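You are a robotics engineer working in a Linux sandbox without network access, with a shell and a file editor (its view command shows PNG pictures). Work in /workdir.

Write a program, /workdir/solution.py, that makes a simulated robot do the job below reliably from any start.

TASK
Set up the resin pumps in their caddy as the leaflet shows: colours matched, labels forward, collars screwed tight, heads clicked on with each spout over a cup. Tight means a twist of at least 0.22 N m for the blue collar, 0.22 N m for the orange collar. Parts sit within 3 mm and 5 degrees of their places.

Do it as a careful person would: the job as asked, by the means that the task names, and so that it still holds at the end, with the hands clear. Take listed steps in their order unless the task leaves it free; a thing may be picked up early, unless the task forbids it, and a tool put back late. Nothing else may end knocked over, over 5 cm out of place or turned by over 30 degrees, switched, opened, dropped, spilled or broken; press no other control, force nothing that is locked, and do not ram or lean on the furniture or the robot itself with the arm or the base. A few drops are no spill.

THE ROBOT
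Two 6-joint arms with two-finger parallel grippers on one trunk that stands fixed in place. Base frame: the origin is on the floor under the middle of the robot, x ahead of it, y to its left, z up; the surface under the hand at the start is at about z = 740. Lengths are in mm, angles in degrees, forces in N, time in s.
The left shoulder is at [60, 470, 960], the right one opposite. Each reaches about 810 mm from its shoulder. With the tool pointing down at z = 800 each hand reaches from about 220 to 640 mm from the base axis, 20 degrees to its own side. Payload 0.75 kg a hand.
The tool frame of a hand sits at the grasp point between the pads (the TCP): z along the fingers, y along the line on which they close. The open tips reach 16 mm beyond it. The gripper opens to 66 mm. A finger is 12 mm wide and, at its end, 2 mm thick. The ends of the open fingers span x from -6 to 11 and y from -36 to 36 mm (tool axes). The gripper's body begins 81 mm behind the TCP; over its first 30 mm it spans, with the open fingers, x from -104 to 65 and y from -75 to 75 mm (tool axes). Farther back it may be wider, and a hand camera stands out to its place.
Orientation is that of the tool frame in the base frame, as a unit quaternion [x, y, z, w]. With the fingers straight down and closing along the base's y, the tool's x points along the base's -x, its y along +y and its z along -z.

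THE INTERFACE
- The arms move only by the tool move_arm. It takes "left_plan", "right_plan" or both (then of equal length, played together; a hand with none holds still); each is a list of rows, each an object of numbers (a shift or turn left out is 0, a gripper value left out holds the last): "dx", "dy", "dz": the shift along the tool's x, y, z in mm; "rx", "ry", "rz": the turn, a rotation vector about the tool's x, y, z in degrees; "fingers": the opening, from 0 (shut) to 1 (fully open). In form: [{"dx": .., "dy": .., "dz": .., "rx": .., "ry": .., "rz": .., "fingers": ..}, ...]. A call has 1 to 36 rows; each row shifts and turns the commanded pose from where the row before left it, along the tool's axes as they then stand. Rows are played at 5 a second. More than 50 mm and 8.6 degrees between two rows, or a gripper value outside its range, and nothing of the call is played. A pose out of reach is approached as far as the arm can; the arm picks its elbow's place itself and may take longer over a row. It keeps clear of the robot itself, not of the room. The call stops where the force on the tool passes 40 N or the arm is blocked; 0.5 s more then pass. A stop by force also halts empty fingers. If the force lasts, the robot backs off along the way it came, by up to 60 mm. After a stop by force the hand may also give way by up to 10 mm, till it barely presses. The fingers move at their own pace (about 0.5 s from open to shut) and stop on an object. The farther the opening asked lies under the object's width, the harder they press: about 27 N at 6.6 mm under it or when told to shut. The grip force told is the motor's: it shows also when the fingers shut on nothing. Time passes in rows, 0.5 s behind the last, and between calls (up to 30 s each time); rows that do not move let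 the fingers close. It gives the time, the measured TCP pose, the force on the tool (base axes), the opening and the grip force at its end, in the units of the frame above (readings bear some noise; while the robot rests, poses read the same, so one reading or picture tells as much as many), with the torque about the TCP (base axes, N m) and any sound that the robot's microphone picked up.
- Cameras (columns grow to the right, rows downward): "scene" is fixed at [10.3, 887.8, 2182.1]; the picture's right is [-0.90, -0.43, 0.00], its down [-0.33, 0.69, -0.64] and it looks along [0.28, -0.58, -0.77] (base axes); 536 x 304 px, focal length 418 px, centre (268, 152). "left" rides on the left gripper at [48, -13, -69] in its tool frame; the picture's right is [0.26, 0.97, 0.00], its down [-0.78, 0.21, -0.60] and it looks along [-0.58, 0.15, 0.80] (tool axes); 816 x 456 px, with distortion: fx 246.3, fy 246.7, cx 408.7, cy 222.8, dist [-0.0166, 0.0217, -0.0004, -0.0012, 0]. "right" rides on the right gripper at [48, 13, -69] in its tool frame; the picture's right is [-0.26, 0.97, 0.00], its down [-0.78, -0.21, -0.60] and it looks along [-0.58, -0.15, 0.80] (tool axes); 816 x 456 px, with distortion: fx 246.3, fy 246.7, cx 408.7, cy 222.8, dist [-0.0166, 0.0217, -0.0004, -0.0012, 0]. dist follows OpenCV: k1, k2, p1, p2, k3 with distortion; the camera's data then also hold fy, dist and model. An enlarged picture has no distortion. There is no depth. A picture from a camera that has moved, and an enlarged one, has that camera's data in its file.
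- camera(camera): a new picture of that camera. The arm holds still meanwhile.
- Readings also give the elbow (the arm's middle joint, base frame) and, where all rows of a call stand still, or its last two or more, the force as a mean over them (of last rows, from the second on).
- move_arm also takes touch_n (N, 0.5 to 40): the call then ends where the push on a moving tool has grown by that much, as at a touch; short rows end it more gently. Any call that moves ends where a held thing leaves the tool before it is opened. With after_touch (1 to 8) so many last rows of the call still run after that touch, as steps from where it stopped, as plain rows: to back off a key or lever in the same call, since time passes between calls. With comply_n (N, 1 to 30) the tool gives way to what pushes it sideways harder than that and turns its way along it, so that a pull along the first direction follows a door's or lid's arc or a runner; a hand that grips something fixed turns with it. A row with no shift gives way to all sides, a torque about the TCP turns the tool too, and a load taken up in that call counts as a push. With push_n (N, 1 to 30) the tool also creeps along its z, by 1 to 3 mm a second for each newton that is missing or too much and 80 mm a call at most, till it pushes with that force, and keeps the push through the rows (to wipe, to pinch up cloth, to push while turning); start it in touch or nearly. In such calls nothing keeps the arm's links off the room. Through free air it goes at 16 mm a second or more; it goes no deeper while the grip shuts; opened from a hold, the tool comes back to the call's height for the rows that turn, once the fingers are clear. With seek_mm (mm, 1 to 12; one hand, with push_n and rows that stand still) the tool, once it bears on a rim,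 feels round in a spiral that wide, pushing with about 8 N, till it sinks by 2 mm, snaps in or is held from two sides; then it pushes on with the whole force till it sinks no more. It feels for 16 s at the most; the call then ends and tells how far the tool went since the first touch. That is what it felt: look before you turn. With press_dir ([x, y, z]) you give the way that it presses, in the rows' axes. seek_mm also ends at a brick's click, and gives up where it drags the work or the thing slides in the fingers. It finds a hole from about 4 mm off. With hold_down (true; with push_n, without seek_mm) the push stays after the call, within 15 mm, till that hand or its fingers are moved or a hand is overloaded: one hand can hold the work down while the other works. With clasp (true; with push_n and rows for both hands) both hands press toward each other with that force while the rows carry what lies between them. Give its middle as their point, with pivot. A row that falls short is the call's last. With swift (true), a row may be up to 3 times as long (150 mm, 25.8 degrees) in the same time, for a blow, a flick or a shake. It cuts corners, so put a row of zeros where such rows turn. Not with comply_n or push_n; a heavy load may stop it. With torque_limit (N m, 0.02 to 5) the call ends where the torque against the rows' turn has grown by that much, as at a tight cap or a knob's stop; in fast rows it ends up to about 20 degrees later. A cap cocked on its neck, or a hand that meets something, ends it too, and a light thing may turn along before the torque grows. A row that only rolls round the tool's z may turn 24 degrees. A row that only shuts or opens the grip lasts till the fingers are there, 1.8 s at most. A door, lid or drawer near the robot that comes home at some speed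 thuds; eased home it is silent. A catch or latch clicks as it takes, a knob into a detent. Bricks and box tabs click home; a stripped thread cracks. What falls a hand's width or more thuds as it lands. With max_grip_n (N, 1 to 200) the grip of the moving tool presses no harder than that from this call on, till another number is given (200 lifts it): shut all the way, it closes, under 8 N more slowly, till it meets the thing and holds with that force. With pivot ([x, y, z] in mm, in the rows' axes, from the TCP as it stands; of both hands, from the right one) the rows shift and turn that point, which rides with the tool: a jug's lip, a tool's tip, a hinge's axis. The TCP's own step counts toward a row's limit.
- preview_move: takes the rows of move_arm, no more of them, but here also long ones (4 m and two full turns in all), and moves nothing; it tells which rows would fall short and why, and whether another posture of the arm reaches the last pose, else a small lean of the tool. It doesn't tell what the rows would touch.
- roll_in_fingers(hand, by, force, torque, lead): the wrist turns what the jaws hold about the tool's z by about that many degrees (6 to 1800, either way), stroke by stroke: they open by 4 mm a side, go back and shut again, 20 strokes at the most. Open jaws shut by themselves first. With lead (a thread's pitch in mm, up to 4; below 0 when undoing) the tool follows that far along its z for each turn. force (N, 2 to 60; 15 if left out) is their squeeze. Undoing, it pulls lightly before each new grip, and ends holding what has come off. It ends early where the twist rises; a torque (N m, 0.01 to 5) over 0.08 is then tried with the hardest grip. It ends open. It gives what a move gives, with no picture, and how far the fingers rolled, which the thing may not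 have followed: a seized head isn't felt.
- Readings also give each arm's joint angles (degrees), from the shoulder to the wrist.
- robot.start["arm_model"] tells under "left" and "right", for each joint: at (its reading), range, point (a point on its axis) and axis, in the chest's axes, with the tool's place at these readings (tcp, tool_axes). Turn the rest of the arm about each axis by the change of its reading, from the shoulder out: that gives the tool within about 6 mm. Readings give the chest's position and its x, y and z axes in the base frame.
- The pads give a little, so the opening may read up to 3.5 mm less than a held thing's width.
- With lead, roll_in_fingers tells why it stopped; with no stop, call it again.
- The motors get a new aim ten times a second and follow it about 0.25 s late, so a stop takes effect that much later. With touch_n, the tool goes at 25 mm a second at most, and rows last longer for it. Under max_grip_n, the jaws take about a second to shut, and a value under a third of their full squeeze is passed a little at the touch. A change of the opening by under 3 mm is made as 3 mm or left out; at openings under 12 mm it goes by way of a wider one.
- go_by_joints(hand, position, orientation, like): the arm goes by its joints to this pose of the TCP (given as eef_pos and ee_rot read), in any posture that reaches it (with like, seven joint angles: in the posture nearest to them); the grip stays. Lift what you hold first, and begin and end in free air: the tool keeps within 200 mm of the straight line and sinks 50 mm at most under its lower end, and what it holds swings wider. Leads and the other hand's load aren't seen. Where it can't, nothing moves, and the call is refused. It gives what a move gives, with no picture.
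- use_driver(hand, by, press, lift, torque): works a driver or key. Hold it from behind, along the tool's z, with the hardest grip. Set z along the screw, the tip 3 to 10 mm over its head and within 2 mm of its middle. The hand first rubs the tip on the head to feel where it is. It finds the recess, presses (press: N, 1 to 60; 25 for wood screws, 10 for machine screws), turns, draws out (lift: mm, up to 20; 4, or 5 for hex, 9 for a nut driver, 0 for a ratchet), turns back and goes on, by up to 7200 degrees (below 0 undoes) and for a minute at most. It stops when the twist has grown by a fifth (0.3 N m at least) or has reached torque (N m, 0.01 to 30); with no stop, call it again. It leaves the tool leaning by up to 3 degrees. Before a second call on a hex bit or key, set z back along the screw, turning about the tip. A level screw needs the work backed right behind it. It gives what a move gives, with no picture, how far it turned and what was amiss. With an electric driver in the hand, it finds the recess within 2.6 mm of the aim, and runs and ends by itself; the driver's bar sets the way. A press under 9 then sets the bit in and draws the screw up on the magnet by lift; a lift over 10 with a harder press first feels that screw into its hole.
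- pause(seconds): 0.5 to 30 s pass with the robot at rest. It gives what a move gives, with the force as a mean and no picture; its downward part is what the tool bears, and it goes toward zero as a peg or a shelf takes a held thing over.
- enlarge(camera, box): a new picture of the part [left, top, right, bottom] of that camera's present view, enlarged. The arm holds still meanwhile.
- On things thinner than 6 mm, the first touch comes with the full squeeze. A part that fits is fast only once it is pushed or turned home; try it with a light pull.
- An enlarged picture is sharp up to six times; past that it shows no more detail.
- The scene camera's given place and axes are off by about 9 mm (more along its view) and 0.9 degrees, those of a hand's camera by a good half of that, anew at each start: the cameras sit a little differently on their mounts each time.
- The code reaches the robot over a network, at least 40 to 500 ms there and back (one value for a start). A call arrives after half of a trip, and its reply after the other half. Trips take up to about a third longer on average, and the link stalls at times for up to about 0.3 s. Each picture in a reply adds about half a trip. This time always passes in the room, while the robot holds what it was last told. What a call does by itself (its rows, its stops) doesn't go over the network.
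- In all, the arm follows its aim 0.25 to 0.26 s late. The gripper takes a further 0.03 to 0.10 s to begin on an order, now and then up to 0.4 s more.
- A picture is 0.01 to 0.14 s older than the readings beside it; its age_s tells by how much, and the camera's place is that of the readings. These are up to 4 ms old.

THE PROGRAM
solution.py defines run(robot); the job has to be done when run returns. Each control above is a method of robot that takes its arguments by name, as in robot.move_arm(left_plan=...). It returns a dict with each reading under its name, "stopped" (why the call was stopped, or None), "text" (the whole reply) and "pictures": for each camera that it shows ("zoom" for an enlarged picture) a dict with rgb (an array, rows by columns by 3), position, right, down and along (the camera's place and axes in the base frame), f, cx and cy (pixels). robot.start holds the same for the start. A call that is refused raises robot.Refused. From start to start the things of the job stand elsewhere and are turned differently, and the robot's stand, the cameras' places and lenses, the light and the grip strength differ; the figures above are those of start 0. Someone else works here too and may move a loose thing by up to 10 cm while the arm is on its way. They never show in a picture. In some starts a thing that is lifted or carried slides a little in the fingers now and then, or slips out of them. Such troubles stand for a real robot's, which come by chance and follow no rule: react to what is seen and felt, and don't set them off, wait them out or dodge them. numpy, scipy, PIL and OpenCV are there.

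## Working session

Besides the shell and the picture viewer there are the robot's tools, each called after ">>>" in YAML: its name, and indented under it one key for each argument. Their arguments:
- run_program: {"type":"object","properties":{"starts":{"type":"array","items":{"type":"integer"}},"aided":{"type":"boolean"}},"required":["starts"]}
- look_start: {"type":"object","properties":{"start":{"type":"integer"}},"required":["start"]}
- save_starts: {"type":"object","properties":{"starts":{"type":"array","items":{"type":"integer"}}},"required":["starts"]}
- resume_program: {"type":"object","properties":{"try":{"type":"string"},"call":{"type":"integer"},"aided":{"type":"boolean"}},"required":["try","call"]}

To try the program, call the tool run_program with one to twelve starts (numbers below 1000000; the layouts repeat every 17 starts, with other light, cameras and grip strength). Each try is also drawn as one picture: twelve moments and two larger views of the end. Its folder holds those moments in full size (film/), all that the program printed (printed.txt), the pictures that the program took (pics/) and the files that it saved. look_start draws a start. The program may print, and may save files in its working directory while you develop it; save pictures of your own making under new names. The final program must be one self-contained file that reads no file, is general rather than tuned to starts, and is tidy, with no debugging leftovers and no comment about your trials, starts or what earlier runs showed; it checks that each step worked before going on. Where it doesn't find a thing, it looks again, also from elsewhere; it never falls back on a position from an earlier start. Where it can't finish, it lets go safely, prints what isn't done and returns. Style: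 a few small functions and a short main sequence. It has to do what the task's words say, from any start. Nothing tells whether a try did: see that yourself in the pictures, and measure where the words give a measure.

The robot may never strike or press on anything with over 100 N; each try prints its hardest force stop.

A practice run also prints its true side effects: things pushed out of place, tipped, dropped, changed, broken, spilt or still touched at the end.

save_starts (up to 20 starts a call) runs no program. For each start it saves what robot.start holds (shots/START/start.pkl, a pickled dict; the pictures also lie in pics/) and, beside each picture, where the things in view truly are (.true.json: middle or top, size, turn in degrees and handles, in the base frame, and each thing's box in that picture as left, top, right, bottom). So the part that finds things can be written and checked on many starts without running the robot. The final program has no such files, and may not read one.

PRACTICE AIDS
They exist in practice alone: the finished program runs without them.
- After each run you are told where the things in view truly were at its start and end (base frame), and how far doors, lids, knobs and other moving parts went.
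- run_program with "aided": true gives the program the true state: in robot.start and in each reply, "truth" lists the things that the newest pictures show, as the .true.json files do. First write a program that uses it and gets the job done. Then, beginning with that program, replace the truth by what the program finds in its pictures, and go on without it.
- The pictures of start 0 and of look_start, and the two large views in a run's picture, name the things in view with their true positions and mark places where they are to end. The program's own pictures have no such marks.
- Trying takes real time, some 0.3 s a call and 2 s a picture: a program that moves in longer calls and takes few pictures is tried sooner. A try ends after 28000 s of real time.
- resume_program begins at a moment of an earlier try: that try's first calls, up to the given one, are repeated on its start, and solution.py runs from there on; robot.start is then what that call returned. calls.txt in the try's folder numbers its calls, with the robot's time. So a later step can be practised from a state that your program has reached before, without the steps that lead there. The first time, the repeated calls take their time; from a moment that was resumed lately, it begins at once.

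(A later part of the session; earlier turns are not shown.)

```bash
cd /workdir && ls && wc -l src/*.py && cat build.sh && ls dev && cat dev/hook.py && cat dev/m_screw.py && cat dev/mkres
```

```text
__pycache__
build.sh
dev
pics
runs
shots
solution.py
src
start0
v
  238 src/a_geometry.py
  106 src/b_world.py
  242 src/c_arm.py
  269 src/d_vision.py
  189 src/e_find.py
  139 src/f_plan.py
  165 src/g_look.py
  228 src/h_grip.py
  281 src/i_hands.py
  117 src/j_steps.py
   33 src/z_main.py
 2007 total
#!/bin/bash
# ./build.sh            final program;  ./build.sh dev [main.py]  with hooks
cd /workdir
if [ -z "$1" ]; then cat src/*.py > solution.py
elif [ -n "$2" ]; then cat src/*.py $2 dev/hook.py > solution.py
else cat src/*.py dev/hook.py > solution.py; fi
python3 -m py_compile solution.py && wc -l solution.py
base.py
cad.pkl
cal.py
ed.py
eng0.py
hook.py
kinfit.py
lay.py
ld.py
lg
ls_
m_fric.py
m_screw.py
m_stair.py
m_survey.py
mkres
mont.py
off.py
s1.py
t1.py
t2.py
t3.py
t4.py
t5.py
t6.py
t7.py
t8.py
t9.py
tips.pkl
u1.py
u2.py
u3.py
u4.py
u5.py
w1.py
w2.py
w3.py
w4.py
w5.py
w6.py

# ======================= development hooks (not part of the final program)
import pickle, time, traceback, sys
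np.set_printoptions(precision=1, suppress=True, linewidth=200)
DEV = dict(log=open("log.txt", "w"), n=0, truth={}, t0=time.time(), time=0, calls=0)
def log(*a):
    print(f"[{DEV['calls']} t{DEV['time']:.0f}]", *a, file=DEV["log"], flush=True)
def snapshot():
    out = []
    for f in world.frames:
        d = {k: v for k, v in f.__dict__.items() if k in ("local", "known", "colour", "kind", "errors", "readings", "to_joints", "leftover", "opening", "grey", "labels", "name", "width", "lead", "play")}
        d["parent"] = world.frames.index(f.parent) if getattr(f, "parent", None) else None
        d["held"] = world.frames.index(f.held) if getattr(f, "held", None) else None
        out.append(d)
    return dict(frames=out, P=world.covariance.astype(np.float64), truth=dict(DEV["truth"]))
class Spy:
    def __init__(s, robot):
        s.robot, s.start, s.Refused = robot, robot.start, robot.Refused
        s.keep(robot.start)
    def keep(s, r):
        ts = r.get("truth") or []
        for name in {t["name"] for t in ts}:
            new = [t for t in ts if t["name"] == name]
            if name == "dosing cup" and len(new) == 1:
                old = DEV["truth"].get(name, [])
                new += sorted(old, key=lambda t: -norm(np.subtract(t["centre"], new[0]["centre"])))[:len(old) > 1 or (len(old) == 1 and norm(np.subtract(old[0]["centre"], new[0]["centre"])) > 30)]
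            DEV["truth"][name] = new
    def __getattr__(s, name):
        def call(**k):
            r = getattr(s.robot, name)(**k)
            DEV["calls"] += 1; DEV["time"] = r.get("time", DEV["time"]); s.keep(r); DEV["reply"] = r
            DEV.setdefault("all", []).append((name, k, {a: b for a, b in r.items() if a not in ("pictures", "truth")}))
            if name != "enlarge":
                h = k.get("hand") or ("left" if "left_plan" in k else "right")
                extra = " | ".join(l for l in r["text"].split("\n") if not l.startswith(("time", "left_", "right_", "chest", "picture", "scene", "Picture")) and "joints allow" not in l and "stops so far" not in l)[:700]
                log("   ", name, h, len(k.get(h + "_plan", ())), {a: b for a, b in k.items() if "plan" not in a}, r[h + "_eef_pos"], "F", r[h + "_force"], "w", r[h + "_gripper_width"], f"Tz {world.arms[h == 'right'].pose()[:3, 2] @ r[h + '_ft_torque']:.2f} q6 {r[h + '_joint angles'][6]}" * (DEV.get("tz", 0)), extra)
            return r
        return call
_photograph = photograph
def photograph(arm, points):
    p = _photograph(arm, points); DEV["n"] += 1; p.n = DEV["n"]
    d = DEV["reply"]["pictures"]["zoom"]
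    pickle.dump(dict(snapshot(), jpg=cv2.imencode(".jpg", np.ascontiguousarray(d["rgb"][..., ::-1]), [cv2.IMWRITE_JPEG_QUALITY, 96, cv2.IMWRITE_JPEG_SAMPLING_FACTOR, cv2.IMWRITE_JPEG_SAMPLING_FACTOR_444])[1], f=p.f, centre=p.centre, arm=arm.name, call=DEV["calls"]), open(f"p{p.n:03d}.pkl", "wb"))
    log("PIC", p.n, arm.name, "f", round(p.f))
    return p
TRUE_NAME = {"caddy": "pump caddy", "rack": "pump board", "board": "bottle board", "leaflet": "leaflet", "cup": "dosing cup", "blue bottle": "square resin bottle", "orange bottle": "square hardener bottle", "blue head": "blue pump head", "orange head": "orange pump head"}
def truth_error(thing, T=None):
    T = thing.pose() if T is None else T
    names = ["square resin bottle", "square hardener bottle"] if str(thing) == "bottle" else [TRUE_NAME.get(str(thing), str(thing))]
    ts = [t for n in names for t in DEV["truth"].get(n, [])]
    if not ts: return ""
    m = carry(T, thing.centre)[0]; t = min(ts, key=lambda t: norm(m - t["centre"]))
    return f"err {m - t['centre']} tilt {angle_between(T[:3, 2], UP):.0f}/{t['tilt']} yaw {yaw_of(T):.0f}/{t['yaw']:.0f}"
_fine = fine_step
def fine_step(arm, point, move, *a, **k):
    if not k: log("      fine", np.array(move), f"z {carry(arm.pose(), point)[0, 2]:.1f}")
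    return _fine(arm, point, move, *a, **k)
_fuse = World.fuse
def fuse(self, residual, noise):
    fit = getattr(residual, "__self__", None)
    if fit is None: return _fuse(self, residual, noise)
    s = fit.surprise(); _fuse(self, residual, noise)
    if fit.thing.kind != "hand": log("  fused", fit.thing, f"q {fit.quality:.2f} seen {fit.seen:.2f} chi {s:.0f}", truth_error(fit.thing))
World.fuse = fuse
def traced(name):
    f = globals()[name]
    def g(*a, **k):
        show = lambda v: getattr(v, "name", None) or (str(v) if isinstance(v, (Thing, str, int, float)) else "")
        t = time.process_time()
        if name in MARK: pickle.dump(snapshot(), open(f"s{DEV['calls']:03d}.pkl", "wb"))
        if name != "settle": log(">>", name, *[show(v) for v in a])
        try: r = f(*a, **k)
        except Trouble as e:
            log("!!", name, e); raise
        if name == "plan_transfer": log("<< plan", round(r[0], 1), r[1].arm.name, describe(r[1].grips, r[2]), r[3] and describe(r[1].grips, r[3]), r[4].pose()[:3, 3], f"cpu {time.process_time() - t:.1f}")
        elif name in ("ease_down", "settle", "refit"): log("<<", name, r if r is None else round(r, 1))
        return r
    globals()[name] = g
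def describe(g, k):
    T = g.poses[k]; return f"w{g.widths[k[1]]} h{k[0] * 15} lean{angle_between(T[:3, 2], -UP) * (1 if T[2, 0] < 0 else -1):.0f} at{T[:3, 3]}"
MARK = ("bring_caddy", "install", "tighten", "click_on", "aim_spout")
for name in MARK + ("plan_transfer", "pick_up", "hand_over", "set_down", "locate", "let_go", "settle", "recover", "ease_down", "wiggle", "call_watcher", "refit", "drag_caddy", "scan"):
    if name in globals(): traced(name)
def resume(robot, path):
    """world as it was at a mark of an earlier try"""
    furnish(robot); d = pickle.loads(path)
    for f, v in zip(world.frames, d["frames"]):
        v = dict(v); p, h = v.pop("parent"), v.pop("held"); f.__dict__.update(v)
        if isinstance(f, Arm): f.held = world.frames[h] if h else None; f.true_pose = None; f.hand.shape(hand_pieces(f.side, f.opening))
        else: f.parent = world.frames[p] if p is not None else None
    world.covariance = d["P"].copy(); world.one("rack").shape(rack_pieces()); DEV["truth"].update(d["truth"])
_run = run
def run(robot):
    try: _run(Spy(robot))
    except Exception:
        log(traceback.format_exc()); print(traceback.format_exc()[-900:])
    pickle.dump(snapshot(), open("end.pkl", "wb")); pickle.dump((DEV.get("all"), {a: b for a, b in robot.start.items() if a != "pictures"}), open("calls.pkl", "wb"))
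    log("real", round(time.time() - DEV["t0"]), "cpu", round(time.process_time()))

def run(robot):
    resume(robot, STATE); DEV["tz"] = 1
    collar = world.one("collar", "blue")
    arm = grip_from_above(collar, 0); spin = np.eye(6)[5]
    tz = lambda: -arm.pose()[:3, 2] @ arm.torque
    def spin_by(a, rate, **k): return follow(arm, arm.joints() + np.outer(np.linspace(0, a, int(abs(a) / 5) + 2)[1:], spin), 35, rate, **k)
    total = 0
    for stroke in range(4):
        set_fingers(arm, 56); spin_by(-140 - arm.readings[5], 8)
        goal = arm.pose(); goal[:3, 3] = carry(collar.pose(), (0, 0, 12 - total / 120))[0]
        settle(arm, goal, 2, tries=3); centre(arm, goal)
        set_fingers(arm, 0, max_grip_n=12)
        while arm.readings[5] < 130 and abs(tz()) < 0.2:
            spin_by(20, 4); total += 20
        log("TOTAL", total)
        if abs(tz()) >= 0.2: break
    set_fingers(arm, 0, max_grip_n=200)
    for k in range(30):
        strain_by(arm, spin * 1.0)
#!/bin/bash
# mkres RUN CALL main.py : dev build that resumes from the mark at that call
cd /workdir; python3 - "$@" <<'P'
import sys,base64,zlib
run,call,main=sys.argv[1:4]
b=base64.b64encode(zlib.compress(open(f'runs/{run}/s{int(call):03d}.pkl','rb').read())).decode()
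open('/tmp/res_main.py','w').write(f'\nimport base64, zlib\nSTATE = zlib.decompress(base64.b64decode("{b}"))\n'+open(main).read())
P
./build.sh dev /tmp/res_main.py
```

```bash
cd /workdir && cat src/a_geometry.py src/b_world.py
```

```text
"""Sets up two resin pumps in their caddy: bottles, pumps, collars, heads and cups.

The hand cameras fit solid models to their pictures. One Kalman filter holds the
poses of all things together with the errors of both arms. Grips and paths are
chosen by reach and clearance, and every step is looked at before the next begins.
Lengths are in mm, angles in degrees, forces in N.
"""
import contextlib
import functools
import itertools

import cv2
import numpy as np
from numpy.linalg import inv, norm
from scipy.spatial import ConvexHull, cKDTree
from scipy.spatial.transform import Rotation

TABLE = 740.0
STAND_FRONT, STAND_TOP = 180.0, 835.0
WORK_AREA = ((180, -640), (760, 520))
COLOURS = ("blue", "orange")
UP = np.array([0.0, 0.0, 1.0])


class Trouble(Exception):
    """A step did not go as it should."""


# ---------------------------------------------------------------- rigid motions

def shift(x=0.0, y=0.0, z=0.0):
    """A translation; arrays give a stack of them."""
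    offset = np.stack(np.broadcast_arrays(x, y, z), -1)
    T = np.zeros(offset.shape[:-1] + (4, 4)) + np.eye(4)
    T[..., :3, 3] = offset
    return T


def turn(axis, angle):
    """A rotation about "x", "y" or "z"; an array gives a stack of them."""
    i, j = {"x": (1, 2), "y": (2, 0), "z": (0, 1)}[axis]
    angle = np.radians(angle)
    T = np.zeros(np.shape(angle) + (4, 4)) + np.eye(4)
    T[..., i, i] = T[..., j, j] = np.cos(angle)
    T[..., j, i], T[..., i, j] = np.sin(angle), -np.sin(angle)
    return T


def twist(v):
    """The motion with shift v[:3] and rotation vector v[3:]."""
    T = shift(*v[:3])
    T[:3, :3] = cv2.Rodrigues(np.radians(np.array(v[3:], float)))[0]
    return T


def untwist(T):
    return np.r_[T[:3, 3], Rotation.from_matrix(T[:3, :3]).as_rotvec(degrees=True)]


def adjoint(T):
    """Takes a small twist from the axes of T to the axes in which T is given."""
    A = np.zeros((6, 6))
    A[:3, :3] = A[3:, 3:] = T[:3, :3]
    A[:3, 3:] = np.radians(np.cross(T[:3, 3], T[:3, :3].T).T)
    return A


def carry(T, points):
    """The points moved by T, or by each of a stack."""
    return np.atleast_2d(points) @ np.swapaxes(T[..., :3, :3], -1, -2) + T[..., None, :3, 3]


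def unit(v):
    return v / (norm(v, axis=-1, keepdims=True) + 1e-12)


def angle_between(a, b):
    return np.degrees(np.arccos(np.clip((unit(a) * unit(b)).sum(-1), -1, 1)))


def aligning(a, b):
    """The least rotation that takes direction a to direction b."""
    return twist(np.r_[0, 0, 0, unit(np.cross(a, b) + 1e-12) * angle_between(a, b)])


def blend(A, B, share):
    """The pose that lies this share of the straight way from A to B."""
    return A @ twist(untwist(inv(A) @ B) * share)


def combos(*values):
    """All combinations of the values, as one array for each argument."""
    return np.array(list(itertools.product(*values)), float).T


def yaw_of(T):
    return np.degrees(np.arctan2(T[1, 0], T[0, 0]))


def wrap(angle):
    return (angle + 180) % 360 - 180


# ---------------------------------------------------------------- solid models

def ball_around(points):
    centre = (points.min(0) + points.max(0)) / 2
    return centre, norm(points - centre, axis=1).max()


class Piece:
    """A convex solid of one colour."""

    def __init__(self, corners, colour):
        self.corners, self.colour = np.array(corners, float), colour
        hull = ConvexHull(self.corners)
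        self.planes = np.unique(hull.equations.round(4), axis=0)
        self.faces = self.corners[hull.simplices]
        self.centre, self.radius = ball_around(self.corners)

    def skin(self, gap):
        """Points on the surface, about this far apart."""
        points = []
        for face in self.faces:
            a, b, c = np.roll(face, -norm(face[[1, 2, 0]] - face[[2, 0, 1]], axis=1).argmin(), 0)
            along = np.linspace(0, 1, int(2 * max(norm(b - a), norm(c - a)) / gap) + 2)
            across = np.linspace(0, 1, int(2 * norm(c - b) / gap) + 2)
            points.append(a + along[:, None, None] * (b - a + across[:, None] * (c - b)))
        points = np.vstack([self.corners] + [p.reshape(-1, 3) for p in points])
        return points[np.unique(np.round(points / gap), axis=0, return_index=True)[1]]


def box(xs, ys, zs, colour, bevel=0.0):
    corners = combos(xs, ys, zs).T
    if not bevel:
        return Piece(corners, colour)
    outward = np.sign(corners - corners.mean(0))[:, None]
    rounding = unit(combos((0, 1), (0, 1), (0, 1)).T[1:]) - 1
    return Piece((corners[:, None] + outward * bevel * rounding).reshape(-1, 3), colour)


def lathe(profile, colour, at=np.eye(4), sides=32):
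    """A body of revolution about z through the (radius, height) pairs."""
    rings = turn("z", np.arange(sides) * 360 / sides)
    corners = carry(rings, [(1.003 * r, 0, z) for r, z in profile]).reshape(-1, 3)
    return Piece(carry(at, corners), colour)


def hole(radius, z, at=np.eye(4)):
    return lathe([(radius, z - 0.02), (radius, z + 0.02)], "hole", at)


def rod(start, end, radius, colour, round_end=False):
    way = np.subtract(end, start)
    dome = [(0.87 * radius, norm(way) + 0.5 * radius), (0.5 * radius, norm(way) + 0.87 * radius)]
    profile = [(radius, 0), (radius, norm(way))] + (dome if round_end else [])
    return lathe(profile, colour, shift(*start) @ aligning(UP, way), 20)


POCKET = {"blue": (-55, 28), "orange": (55, 28)}
RING = {"blue": (-55, -34), "orange": (55, -34)}
RACK_HOLE = {"blue": (40, 75, 132), "orange": (-40, 75, 132)}
FINGER = [(16, (-2.3, 7.7), (-0.06, 1.58)), (-22, (-16, 15.3), (3.75, 18.4)),
          (-45, (-26, 28), (5, 28)), (-73, (-20, 20), (5, 30))]
CADDY_FLOOR, POCKET_RIM, BOTTLE_HEIGHT, STEM_TOP = 16, 40, 128, 35.8


def caddy_pieces():
    pieces = [box((-110, 110), (-75, 75), (0, CADDY_FLOOR), "dark", 2)]
    span, height = np.array([-33.5, 33.5]), (CADDY_FLOOR, POCKET_RIM)
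    for colour in COLOURS:
        x, y = POCKET[colour]
        for wall in (np.array([-33.5, -28.75]), np.array([28.75, 33.5])):
            pieces += [box(x + wall, y + span, height, colour), box(x + span, y + wall, height, colour)]
        at = shift(*RING[colour])
        pieces += [lathe([(21, CADDY_FLOOR), (21, 24)], "white", at), hole(16.4, 24, at)]
    return pieces


def board_pieces():
    return [box((-100, 100), (-110, 110), (0, 8), "wood")]


def rack_pieces(*hanging):
    """The pump rack, with the tops of the pumps of these colours."""
    pieces = board_pieces() + [box((-75, 75), (55, 95), (114, 132), "wood")]
    pieces += [Piece(piece.corners + RACK_HOLE[colour], colour) for colour in hanging for piece in pump_pieces(colour)[:3]]
    pieces += [box(xs, (55, 95), (8, 114), "wood") for xs in ((-75, -65), (65, 75))]
    for x in (-15, 60):
        pieces += [lathe([(4, 8), (4, 30)], "wood", shift(x, -54), 12),
                   box((x - 8, x + 8), (-17, -11), (8, 32), "wood")]
    return pieces


def leaflet_pieces():
    return [Piece([(x, y + back, z) for x in (-210, 210) for y, z in ((-96.5, 0), (45, 263))
                   for back in (0, 3)], "paper")]


def bottle_pieces():
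    return [box((-28, 28), (-28, 28), (0, 108.5), "cream", 4.4),
            lathe([(13.7, 108.5), (13.7, 125.5), (13.2, BOTTLE_HEIGHT)], "cream"),
            hole(10.4, BOTTLE_HEIGHT)]


def pump_pieces(colour):
    return [lathe([(13, 0), (13, 1.6)], colour), lathe([(7, 1.6), (7, 15)], colour),
            lathe([(4, 15), (4, 35.3), (3.5, STEM_TOP)], colour),
            lathe([(9, -16), (9, 0)], "tube"), lathe([(3, -120), (3, -16)], "tube", sides=16)]


def collar_pieces(colour):
    return [lathe([(17.85, 0), (17.85, 16.4), (17, 17.5)], colour), hole(7.6, 17.5), hole(14.5, 0)]


def head_pieces(colour):
    return [lathe([(8.5, 0), (8.5, 12.5)], colour), hole(5.1, 0),
            lathe([(8.5, 12.5), (13, 15.4), (13, 21.5), (11.8, 25)], colour),
            rod((8, 0, 20.2), (58.2, 0, 18), 3.5, colour, round_end=True),
            rod((58.2, 0, 18), (62.4, 0, 7.8), 3.5, colour)]


def cup_pieces():
    return [lathe([(13.8, 0), (19, 42.3)], "yellow")]


def hand_pieces(side, opening):
    """Fingers, rail, motor, wrist, camera and housing of the hand on this side of the robot."""
    housing = [(x, y, z) for y in (-23, 23) for x, z in ((-100, -102), (-114, -126), (-74, -153), (-56, -122))]
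    pieces = [box((-22, 26), (-75, 75), (-99, -73), "robot"), box((-60, 24), (-25, 25), (-142, -99), "robot"),
              lathe([(36, -230), (36, -142)], "robot", sides=8), Piece(housing, "robot"),
              box((40, 65), (-13 * side - 12, -13 * side + 12), (-92, -70), "robot")]
    for sign in (-1, 1):
        sections = [[(x, sign * (y + opening / 2), z) for x in xs for y in ys] for z, xs, ys in FINGER]
        pieces += [Piece(sections[0] + sections[1], "finger"), Piece(sum(sections[1:], []), "robot")]
    return pieces


# ---------------------------------------------------------------- what is known of the world

class World:
    """The robot, the things, and the covariance of all that is estimated."""

    def begin(self, robot):
        self.robot, self.frames, self.things, self.arms = robot, [], [], []
        self.covariance = np.zeros((0, 0))

    def enrol(self, frame, spread):
        """Adds the frame's unknowns to the filter and gives their place in it."""
        count = len(self.covariance)
        self.frames.append(frame)
        self.covariance = np.pad(self.covariance, (0, len(spread)))
        block = slice(count, count + len(spread))
        self.covariance[block, block] = np.diag(np.square(spread))
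        return block

    def fuse(self, residual, noise):
        """An iterated Kalman update; residual() gives the misfit and its Jacobian."""
        P, done = self.covariance, np.zeros(len(self.covariance))
        for _ in range(3):
            misfit, H = residual()
            gain = np.linalg.solve(H @ P @ H.T + noise, H @ P).T
            step = gain @ (H @ done - misfit) - done
            for frame in self.frames:
                frame.nudge(step[frame.block])
            done += step
        P = P - gain @ H @ P
        self.covariance = (P + P.T) / 2

    def all(self, *kinds):
        return [thing for thing in self.things if thing.kind in kinds]

    def one(self, kind, colour=None):
        return next(thing for thing in self.all(kind) if thing.colour == colour)

    def solids(self, *without):
        """Everything with a known place that can hide or be hit."""
        things = self.things + [arm.hand for arm in self.arms]
        return [thing for thing in things if thing.known and thing not in without]


world = World()


class Frame:
    """A pose that is estimated relative to a parent, or to the robot's base."""

    def __init__(self, parent, local, spread):
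        self.parent, self.local = parent, local
        self.block = world.enrol(self, spread)

    def pose(self):
        return self.parent.pose() @ self.local if self.parent else self.local

    def jacobian(self):
        """How the pose moves, in base axes, with each unknown of the filter."""
        J = self.parent.jacobian() if self.parent else np.zeros((6, len(world.covariance)))
        J[:, self.block] = adjoint(self.pose())
        return J

    def nudge(self, step):
        self.local = self.local @ twist(step)

    def loosen(self, spread):
        """The frame may have moved by so much along and about its own axes."""
        world.covariance[self.block, self.block] += np.diag(np.square(spread))


def spread(mm, degrees):
    return np.repeat([mm, degrees], 3).astype(float)


class Thing(Frame):
    """A body made of convex pieces."""

    def __init__(self, kind, pieces, colour=None):
        super().__init__(None, np.eye(4), np.zeros(6))
        self.kind, self.colour, self.known = kind, colour, False
        self.labels = np.zeros((4, 3))  # of a bottle: how often each face showed blue, orange or blank
        self.shape(pieces)

    def shape(self, pieces):
        self.pieces, self.corners = pieces, np.vstack([piece.corners for piece in pieces])
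        self.centre, self.radius = ball_around(self.corners)
        self.cloud = np.vstack([piece.skin(3 + self.radius / 50) for piece in pieces])

    def __str__(self):
        return f"{self.colour} {self.kind}" if self.colour else self.kind

    def middle(self):
        return carry(self.pose(), self.centre)[0]

    def marks(self, count, margin=0.0):
        """Some points on the thing, in the base frame, or this much farther out."""
        points = self.cloud[::len(self.cloud) // count + 1]
        return carry(self.pose(), points + margin * unit(points - self.centre))

    def put(self, T, doubt, parent=None):
        """Takes the thing to be at T and to go with parent, whatever was believed before."""
        self.parent, self.local, self.known = parent, inv(parent.pose()) @ T if parent else T, True
        world.covariance[self.block, :] = world.covariance[:, self.block] = 0
        self.loosen(doubt)
```

```bash
cd /workdir && cat src/c_arm.py
```

```text
# ---------------------------------------------------------------- the arms

UPPER_ARM, FOREARM, HAND = (59.55, 300.0), 300.0, 199.7
JOINT_LIMITS = np.array([[-120, -100, 6, -171, -101, -171], [120, 66, 174, 171, 122, 171]])
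JOINT_PLAY = np.array([0.25, 0.55, 0.28, 0.08, 0.1, 0.3])
JOINT_STIFFNESS = np.radians([43, 265, 227, 78, 37, 10.4])
FULL_OPENING = 66.0
FLANGE = turn("y", 90)


class Arm:
    """One arm, with the errors of its joint readings as unknowns of the filter.

    Each joint has a fixed offset and one that wanders with the posture, and
    shoulder, elbow and wrist sag under the weight that they hold out.
    """
    OFFSET, WANDER, SAG = [0.8, 1.0, 1.2, 2.5, 2.5, 2.5], [0.08, 0.12, 0.12, 0.2, 0.2, 0.2], [0.5] * 3

    def __init__(self, name, side):
        self.name, self.side = name, side
        self.shoulder = np.array([60.0, 470 * side, 960])
        self.block = world.enrol(self, self.OFFSET + self.WANDER + self.SAG)
        self.errors = np.zeros(15)
        right, along = np.array([0.2555 * side, 0.9668, 0]), unit(np.array([-0.5763, 0.1523 * side, 0.8029]))
        right = unit(right - along * (along @ right))
        self.mount = shift(47.7, -12.6 * side, -68.9)
        self.mount[:3, :3] = np.c_[right, np.cross(along, right), along]
        self.camera = Frame(self, self.mount, spread(4.5, 0.5))
        self.hand = Thing("hand", hand_pieces(side, FULL_OPENING))
        self.hand.put(np.eye(4), np.zeros(6))
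        self.hand.parent, self.opening = self, FULL_OPENING
        self.held = self.width = self.readings = self.grey = None
        self.play, self.lead = JOINT_PLAY, np.zeros(6)
        self.note(world.robot.start)

    def links(self, q):
        """The frames of the six joints and of the tool, at angles q or a stack of them."""
        q = np.moveaxis(q, -1, 0)
        waist = shift(*self.shoulder) @ turn("z", q[0])
        shoulder = waist @ turn("y", q[1])
        elbow = shoulder @ shift(UPPER_ARM[0], 0, UPPER_ARM[1]) @ turn("y", q[2] - 90)
        roll = elbow @ shift(FOREARM) @ turn("x", q[3])
        bend = roll @ turn("y", q[4])
        spin = bend @ turn("x", q[5])
        return waist, shoulder, elbow, roll, bend, spin, spin @ shift(HAND) @ FLANGE

    def forward(self, q):
        return self.links(q)[-1]

    def inverse(self, T, bend):
        """The joint angles for tool poses T with the wrist bent to that side (1 or -1)."""
        x, y, z = np.moveaxis(T[..., :3, 3] - HAND * T[..., :3, 2] - self.shoulder, -1, 0)
        upper, span = np.hypot(*UPPER_ARM), np.sqrt(x * x + y * y + z * z)
        with np.errstate(invalid="ignore"):
            lift = np.arccos((upper ** 2 + span ** 2 - FOREARM ** 2) / (2 * upper * span))
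            fold = np.arccos((span ** 2 - upper ** 2 - FOREARM ** 2) / (2 * upper * FOREARM))
        rise = np.arctan2(z, np.hypot(x, y)) + lift
        waist, pitch = np.degrees(np.arctan2(y, x)), np.degrees(fold - rise)
        shoulder = np.degrees(np.arctan2(*UPPER_ARM[::-1]) - rise)
        M = turn("y", -pitch) @ turn("z", -waist) @ T @ FLANGE.T
        wrist = [np.arctan2(bend * M[..., 1, 0], -bend * M[..., 2, 0]), bend * np.arccos(M[..., 0, 0].clip(-1, 1)),
                 np.arctan2(bend * M[..., 0, 1], bend * M[..., 0, 2])]
        return np.stack([waist, shoulder, pitch + 90 - shoulder, *np.degrees(wrist)], -1)

    def error_map(self, q):
        """How the unknowns make up the error of each joint reading."""
        links = self.links(q)
        lever = [(links[-1][:3, 3] - links[j][:3, 3]) @ np.cross(links[j][:3, 1], UP) for j in (1, 2, 4)]
        sag = np.zeros((6, 3))
        sag[(1, 2, 4), (0, 1, 2)] = np.divide(lever, (600, 400, HAND))
        return np.c_[np.eye(6), np.eye(6), sag]

    def joints(self):
        """The true joint angles, as far as they are known."""
        return self.readings + self.to_joints @ self.errors

    def pose(self):
        if self.true_pose is None:
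            self.true_pose = self.forward(self.joints()) @ self.leftover
        return self.true_pose

    def screws(self, at=(0, 0, 0)):
        """How a degree of each joint shifts this point and turns the tool, in base axes."""
        links = shift(*np.negative(at)) @ self.links(self.joints())
        return np.transpose([adjoint(T)[:, axis] for T, axis in zip(links, (5, 4, 4, 3, 4, 3))])

    def jacobian(self):
        J = np.zeros((6, len(world.covariance)))
        J[:, self.block] = self.screws() @ self.to_joints
        return J

    def nudge(self, step):
        self.errors, self.true_pose = self.errors + step, None

    def note(self, reply):
        """Takes in the readings of a reply."""
        angles = np.delete(reply[self.name + "_joint angles"], 2) * np.array([-self.side, 1, 1] + [-self.side, 1, -self.side])
        if self.readings is not None:
            self.let_wander(norm(angles - self.readings))
        self.readings, self.to_joints = angles, self.error_map(angles)
        self.force, self.torque = np.array(reply[self.name + "_force"]), np.array(reply[self.name + "_ft_torque"])
        if abs(reply[self.name + "_gripper_width"] - self.opening) > 0.3:
            self.opening = reply[self.name + "_gripper_width"]
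            self.hand.shape(hand_pieces(self.side, self.opening))
        T = shift(*reply[self.name + "_eef_pos"])
        T[:3, :3] = Rotation.from_quat(reply[self.name + "_ee_rot"]).as_matrix()
        self.note_pose(T)

    def note_pose(self, T):
        self.leftover, self.true_pose = inv(self.forward(self.readings)) @ T, None

    def let_wander(self, travel):
        keep, P = np.exp(-travel / 90), world.covariance
        rows = np.arange(6, 12) + self.block.start
        P[rows, :] *= keep
        P[:, rows] *= keep
        P[rows, rows] += (1 - keep ** 2) * np.square(self.WANDER)
        self.errors[6:12] *= keep

    def learn_play(self, lead, moved, short):
        """After a move: how far the aim now leads each joint, and how much lead a joint needs to turn back."""
        turned = (lead * self.lead < -self.play ** 2 / 2) & (norm(moved) < 15)
        self.play = self.play + 0.15 * turned * np.clip(short * np.sign(lead), -0.4, 0.4)
        self.play = np.clip(self.play, 0.6 * JOINT_PLAY, 1.6 * JOINT_PLAY)
        self.lead = np.clip(np.where(np.abs(moved) > 0.15, 2 * lead, lead + short), -self.play, self.play)

    def other(self):
        return next(arm for arm in world.arms if arm is not self)


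def command(name, **arguments):
    """Calls a control of the robot and takes in its readings."""
    try:
        reply = getattr(world.robot, name)(**arguments)
    except world.robot.Refused as refusal:
        raise Trouble(f"{name} was refused: {refusal}") from None
    for arm in world.arms:
        arm.note(reply)
    return reply


def rows_through(poses, mm, degrees):
    """Rows for move_arm that lead along the poses in steps no longer than given."""
    steps = np.array([untwist(inv(A) @ B) for A, B in zip(poses, poses[1:])])
    time = np.r_[0, np.cumsum(np.maximum(norm(steps[:, :3], axis=1) / mm, norm(steps[:, 3:], axis=1) / degrees) + 1e-6)]
    marks = np.interp(np.linspace(0, time[-1], int(time[-1]) + 2), time, np.arange(len(poses)))
    stops = [poses[k] @ twist(steps[k] * (mark - k)) for mark in marks for k in [min(int(mark), len(steps) - 1)]]
    return [dict(zip(("dx", "dy", "dz", "rx", "ry", "rz"), untwist(inv(A) @ B).tolist()))
            for A, B in zip(stops, stops[1:])]


def play(arm, aims, mm, degrees, opening=None, **options):
    """Takes the arm's aim through these joint angles, counted from the first; gives the last reply."""
    rows = rows_through(arm.forward(np.array(aims)), mm, degrees) + [{}] * 2
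    if opening is not None:
        rows[0]["fingers"] = float(np.clip(opening / FULL_OPENING, 0, 1))
    for first in range(0, len(rows), 36):
        reply = command("move_arm", **{arm.name + "_plan": rows[first:first + 36]}, **options)
        if reply["stopped"]:
            arm.lead = np.zeros(6)
            break
    return reply


def follow(arm, path, mm=35, degrees=8, **options):
    """Moves through these joint angles, leading each joint by its play; gives why it stopped."""
    start, readings, lead = arm.joints(), arm.readings, arm.lead
    aims, reached = [readings + lead], start
    for q in path:
        moves = np.abs(q - reached) > arm.play / 4
        lead, reached = np.where(moves, np.sign(q - reached) * arm.play, lead), np.where(moves, q, reached)
        aims.append(reached - start + readings + lead - (arm.error_map(q) - arm.to_joints) @ arm.errors)
    stopped = play(arm, aims, mm, degrees, **options)["stopped"]
    if not stopped:
        arm.learn_play(lead, arm.readings - readings, aims[-1] - lead - arm.readings)
    return stopped


def strain_by(arm, change):
    """Changes the aim of each joint by so much, so that a tool that is held up presses more or less."""
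    return play(arm, [arm.readings, arm.readings + change], 5, 2)


def straight_path(arm, start, goal):
    """The joint angles that take the tool straight from joint angles start to pose goal."""
    T = arm.forward(start)
    way = untwist(inv(T) @ goal)
    count = int(norm(way[:3]) / 5 + norm(way[3:]) / 3) + 1
    path = arm.inverse(np.array([T @ twist(way * (k + 1) / count) for k in range(count)]), np.sign(start[4]))
    smooth = np.abs(np.diff(np.vstack([start, path]), axis=0)).max() < 30
    if not (smooth and np.all((path > JOINT_LIMITS[0] - 3) & (path < JOINT_LIMITS[1] + 3))):
        raise Trouble(f"the {arm.name} arm cannot go straight there")
    return path


def slide(arm, goal, mm=15, **options):
    """Moves the tool straight to a pose; gives why it stopped on the way, if it did."""
    return follow(arm, straight_path(arm, arm.joints(), goal @ inv(arm.leftover)), mm, 6, **options)


def settle(arm, goal, tolerance, point=(0, 0, 0), tries=6, blocked=np.inf):
    """Corrects the pose till this point of the tool is where goal puts it; gives the distance that is left."""
    for done in range(tries + 1):
        miss = norm(carry(arm.pose(), point) - carry(goal, point))
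        there = miss < tolerance and norm(untwist(inv(goal) @ arm.pose())[3:]) < max(tolerance, 1.5)
        if there or done == tries or done > 1 and miss > blocked:
            return miss
        if slide(arm, goal, 10):
            raise Trouble(f"the {arm.name} hand ran into something")


def fine_step(arm, point, move, rotation=(0, 0, 0), weights=(4, 4, 4), sinking=False):
    """Joint angles that move a point of the tool a little by the wrist alone, or by the sinking shoulder too.

    Waist and elbow stay as they are, since they start with a jerk.
    """
    slopes, weights = arm.screws(carry(arm.pose(), point)[0]), np.r_[weights, 1, 1, 1]
    used, step = [1, 3, 4, 5] if sinking else [3, 4, 5], np.zeros(6)
    step[used] = np.linalg.lstsq(weights[:, None] * slopes[:, used], weights * np.r_[move, rotation], None)[0]
    step[1] = max(step[1], 0)
    return arm.joints() + step


def centre(arm, goal):
    """Brings the tool's axis through the origin of goal, by the wrist alone."""
    for _ in range(3):
        miss = goal[:3, 3] - arm.pose()[:3, 3]
        if norm(miss @ arm.pose()[:3, :2]) > 1.2:
            follow(arm, [fine_step(arm, (0, 0, 0), 0.8 * miss)])


def relax(arm):
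    """Gives way to whatever the hand pushes against."""
    command("move_arm", **{arm.name + "_plan": [{}] * 6}, comply_n=1)
    arm.lead = np.zeros(6)


def set_fingers(arm, opening, **options):
    rows = [{"fingers": float(np.clip(opening / FULL_OPENING, 0, 1))}, {}]
    command("move_arm", **{arm.name + "_plan": rows}, **options)
```

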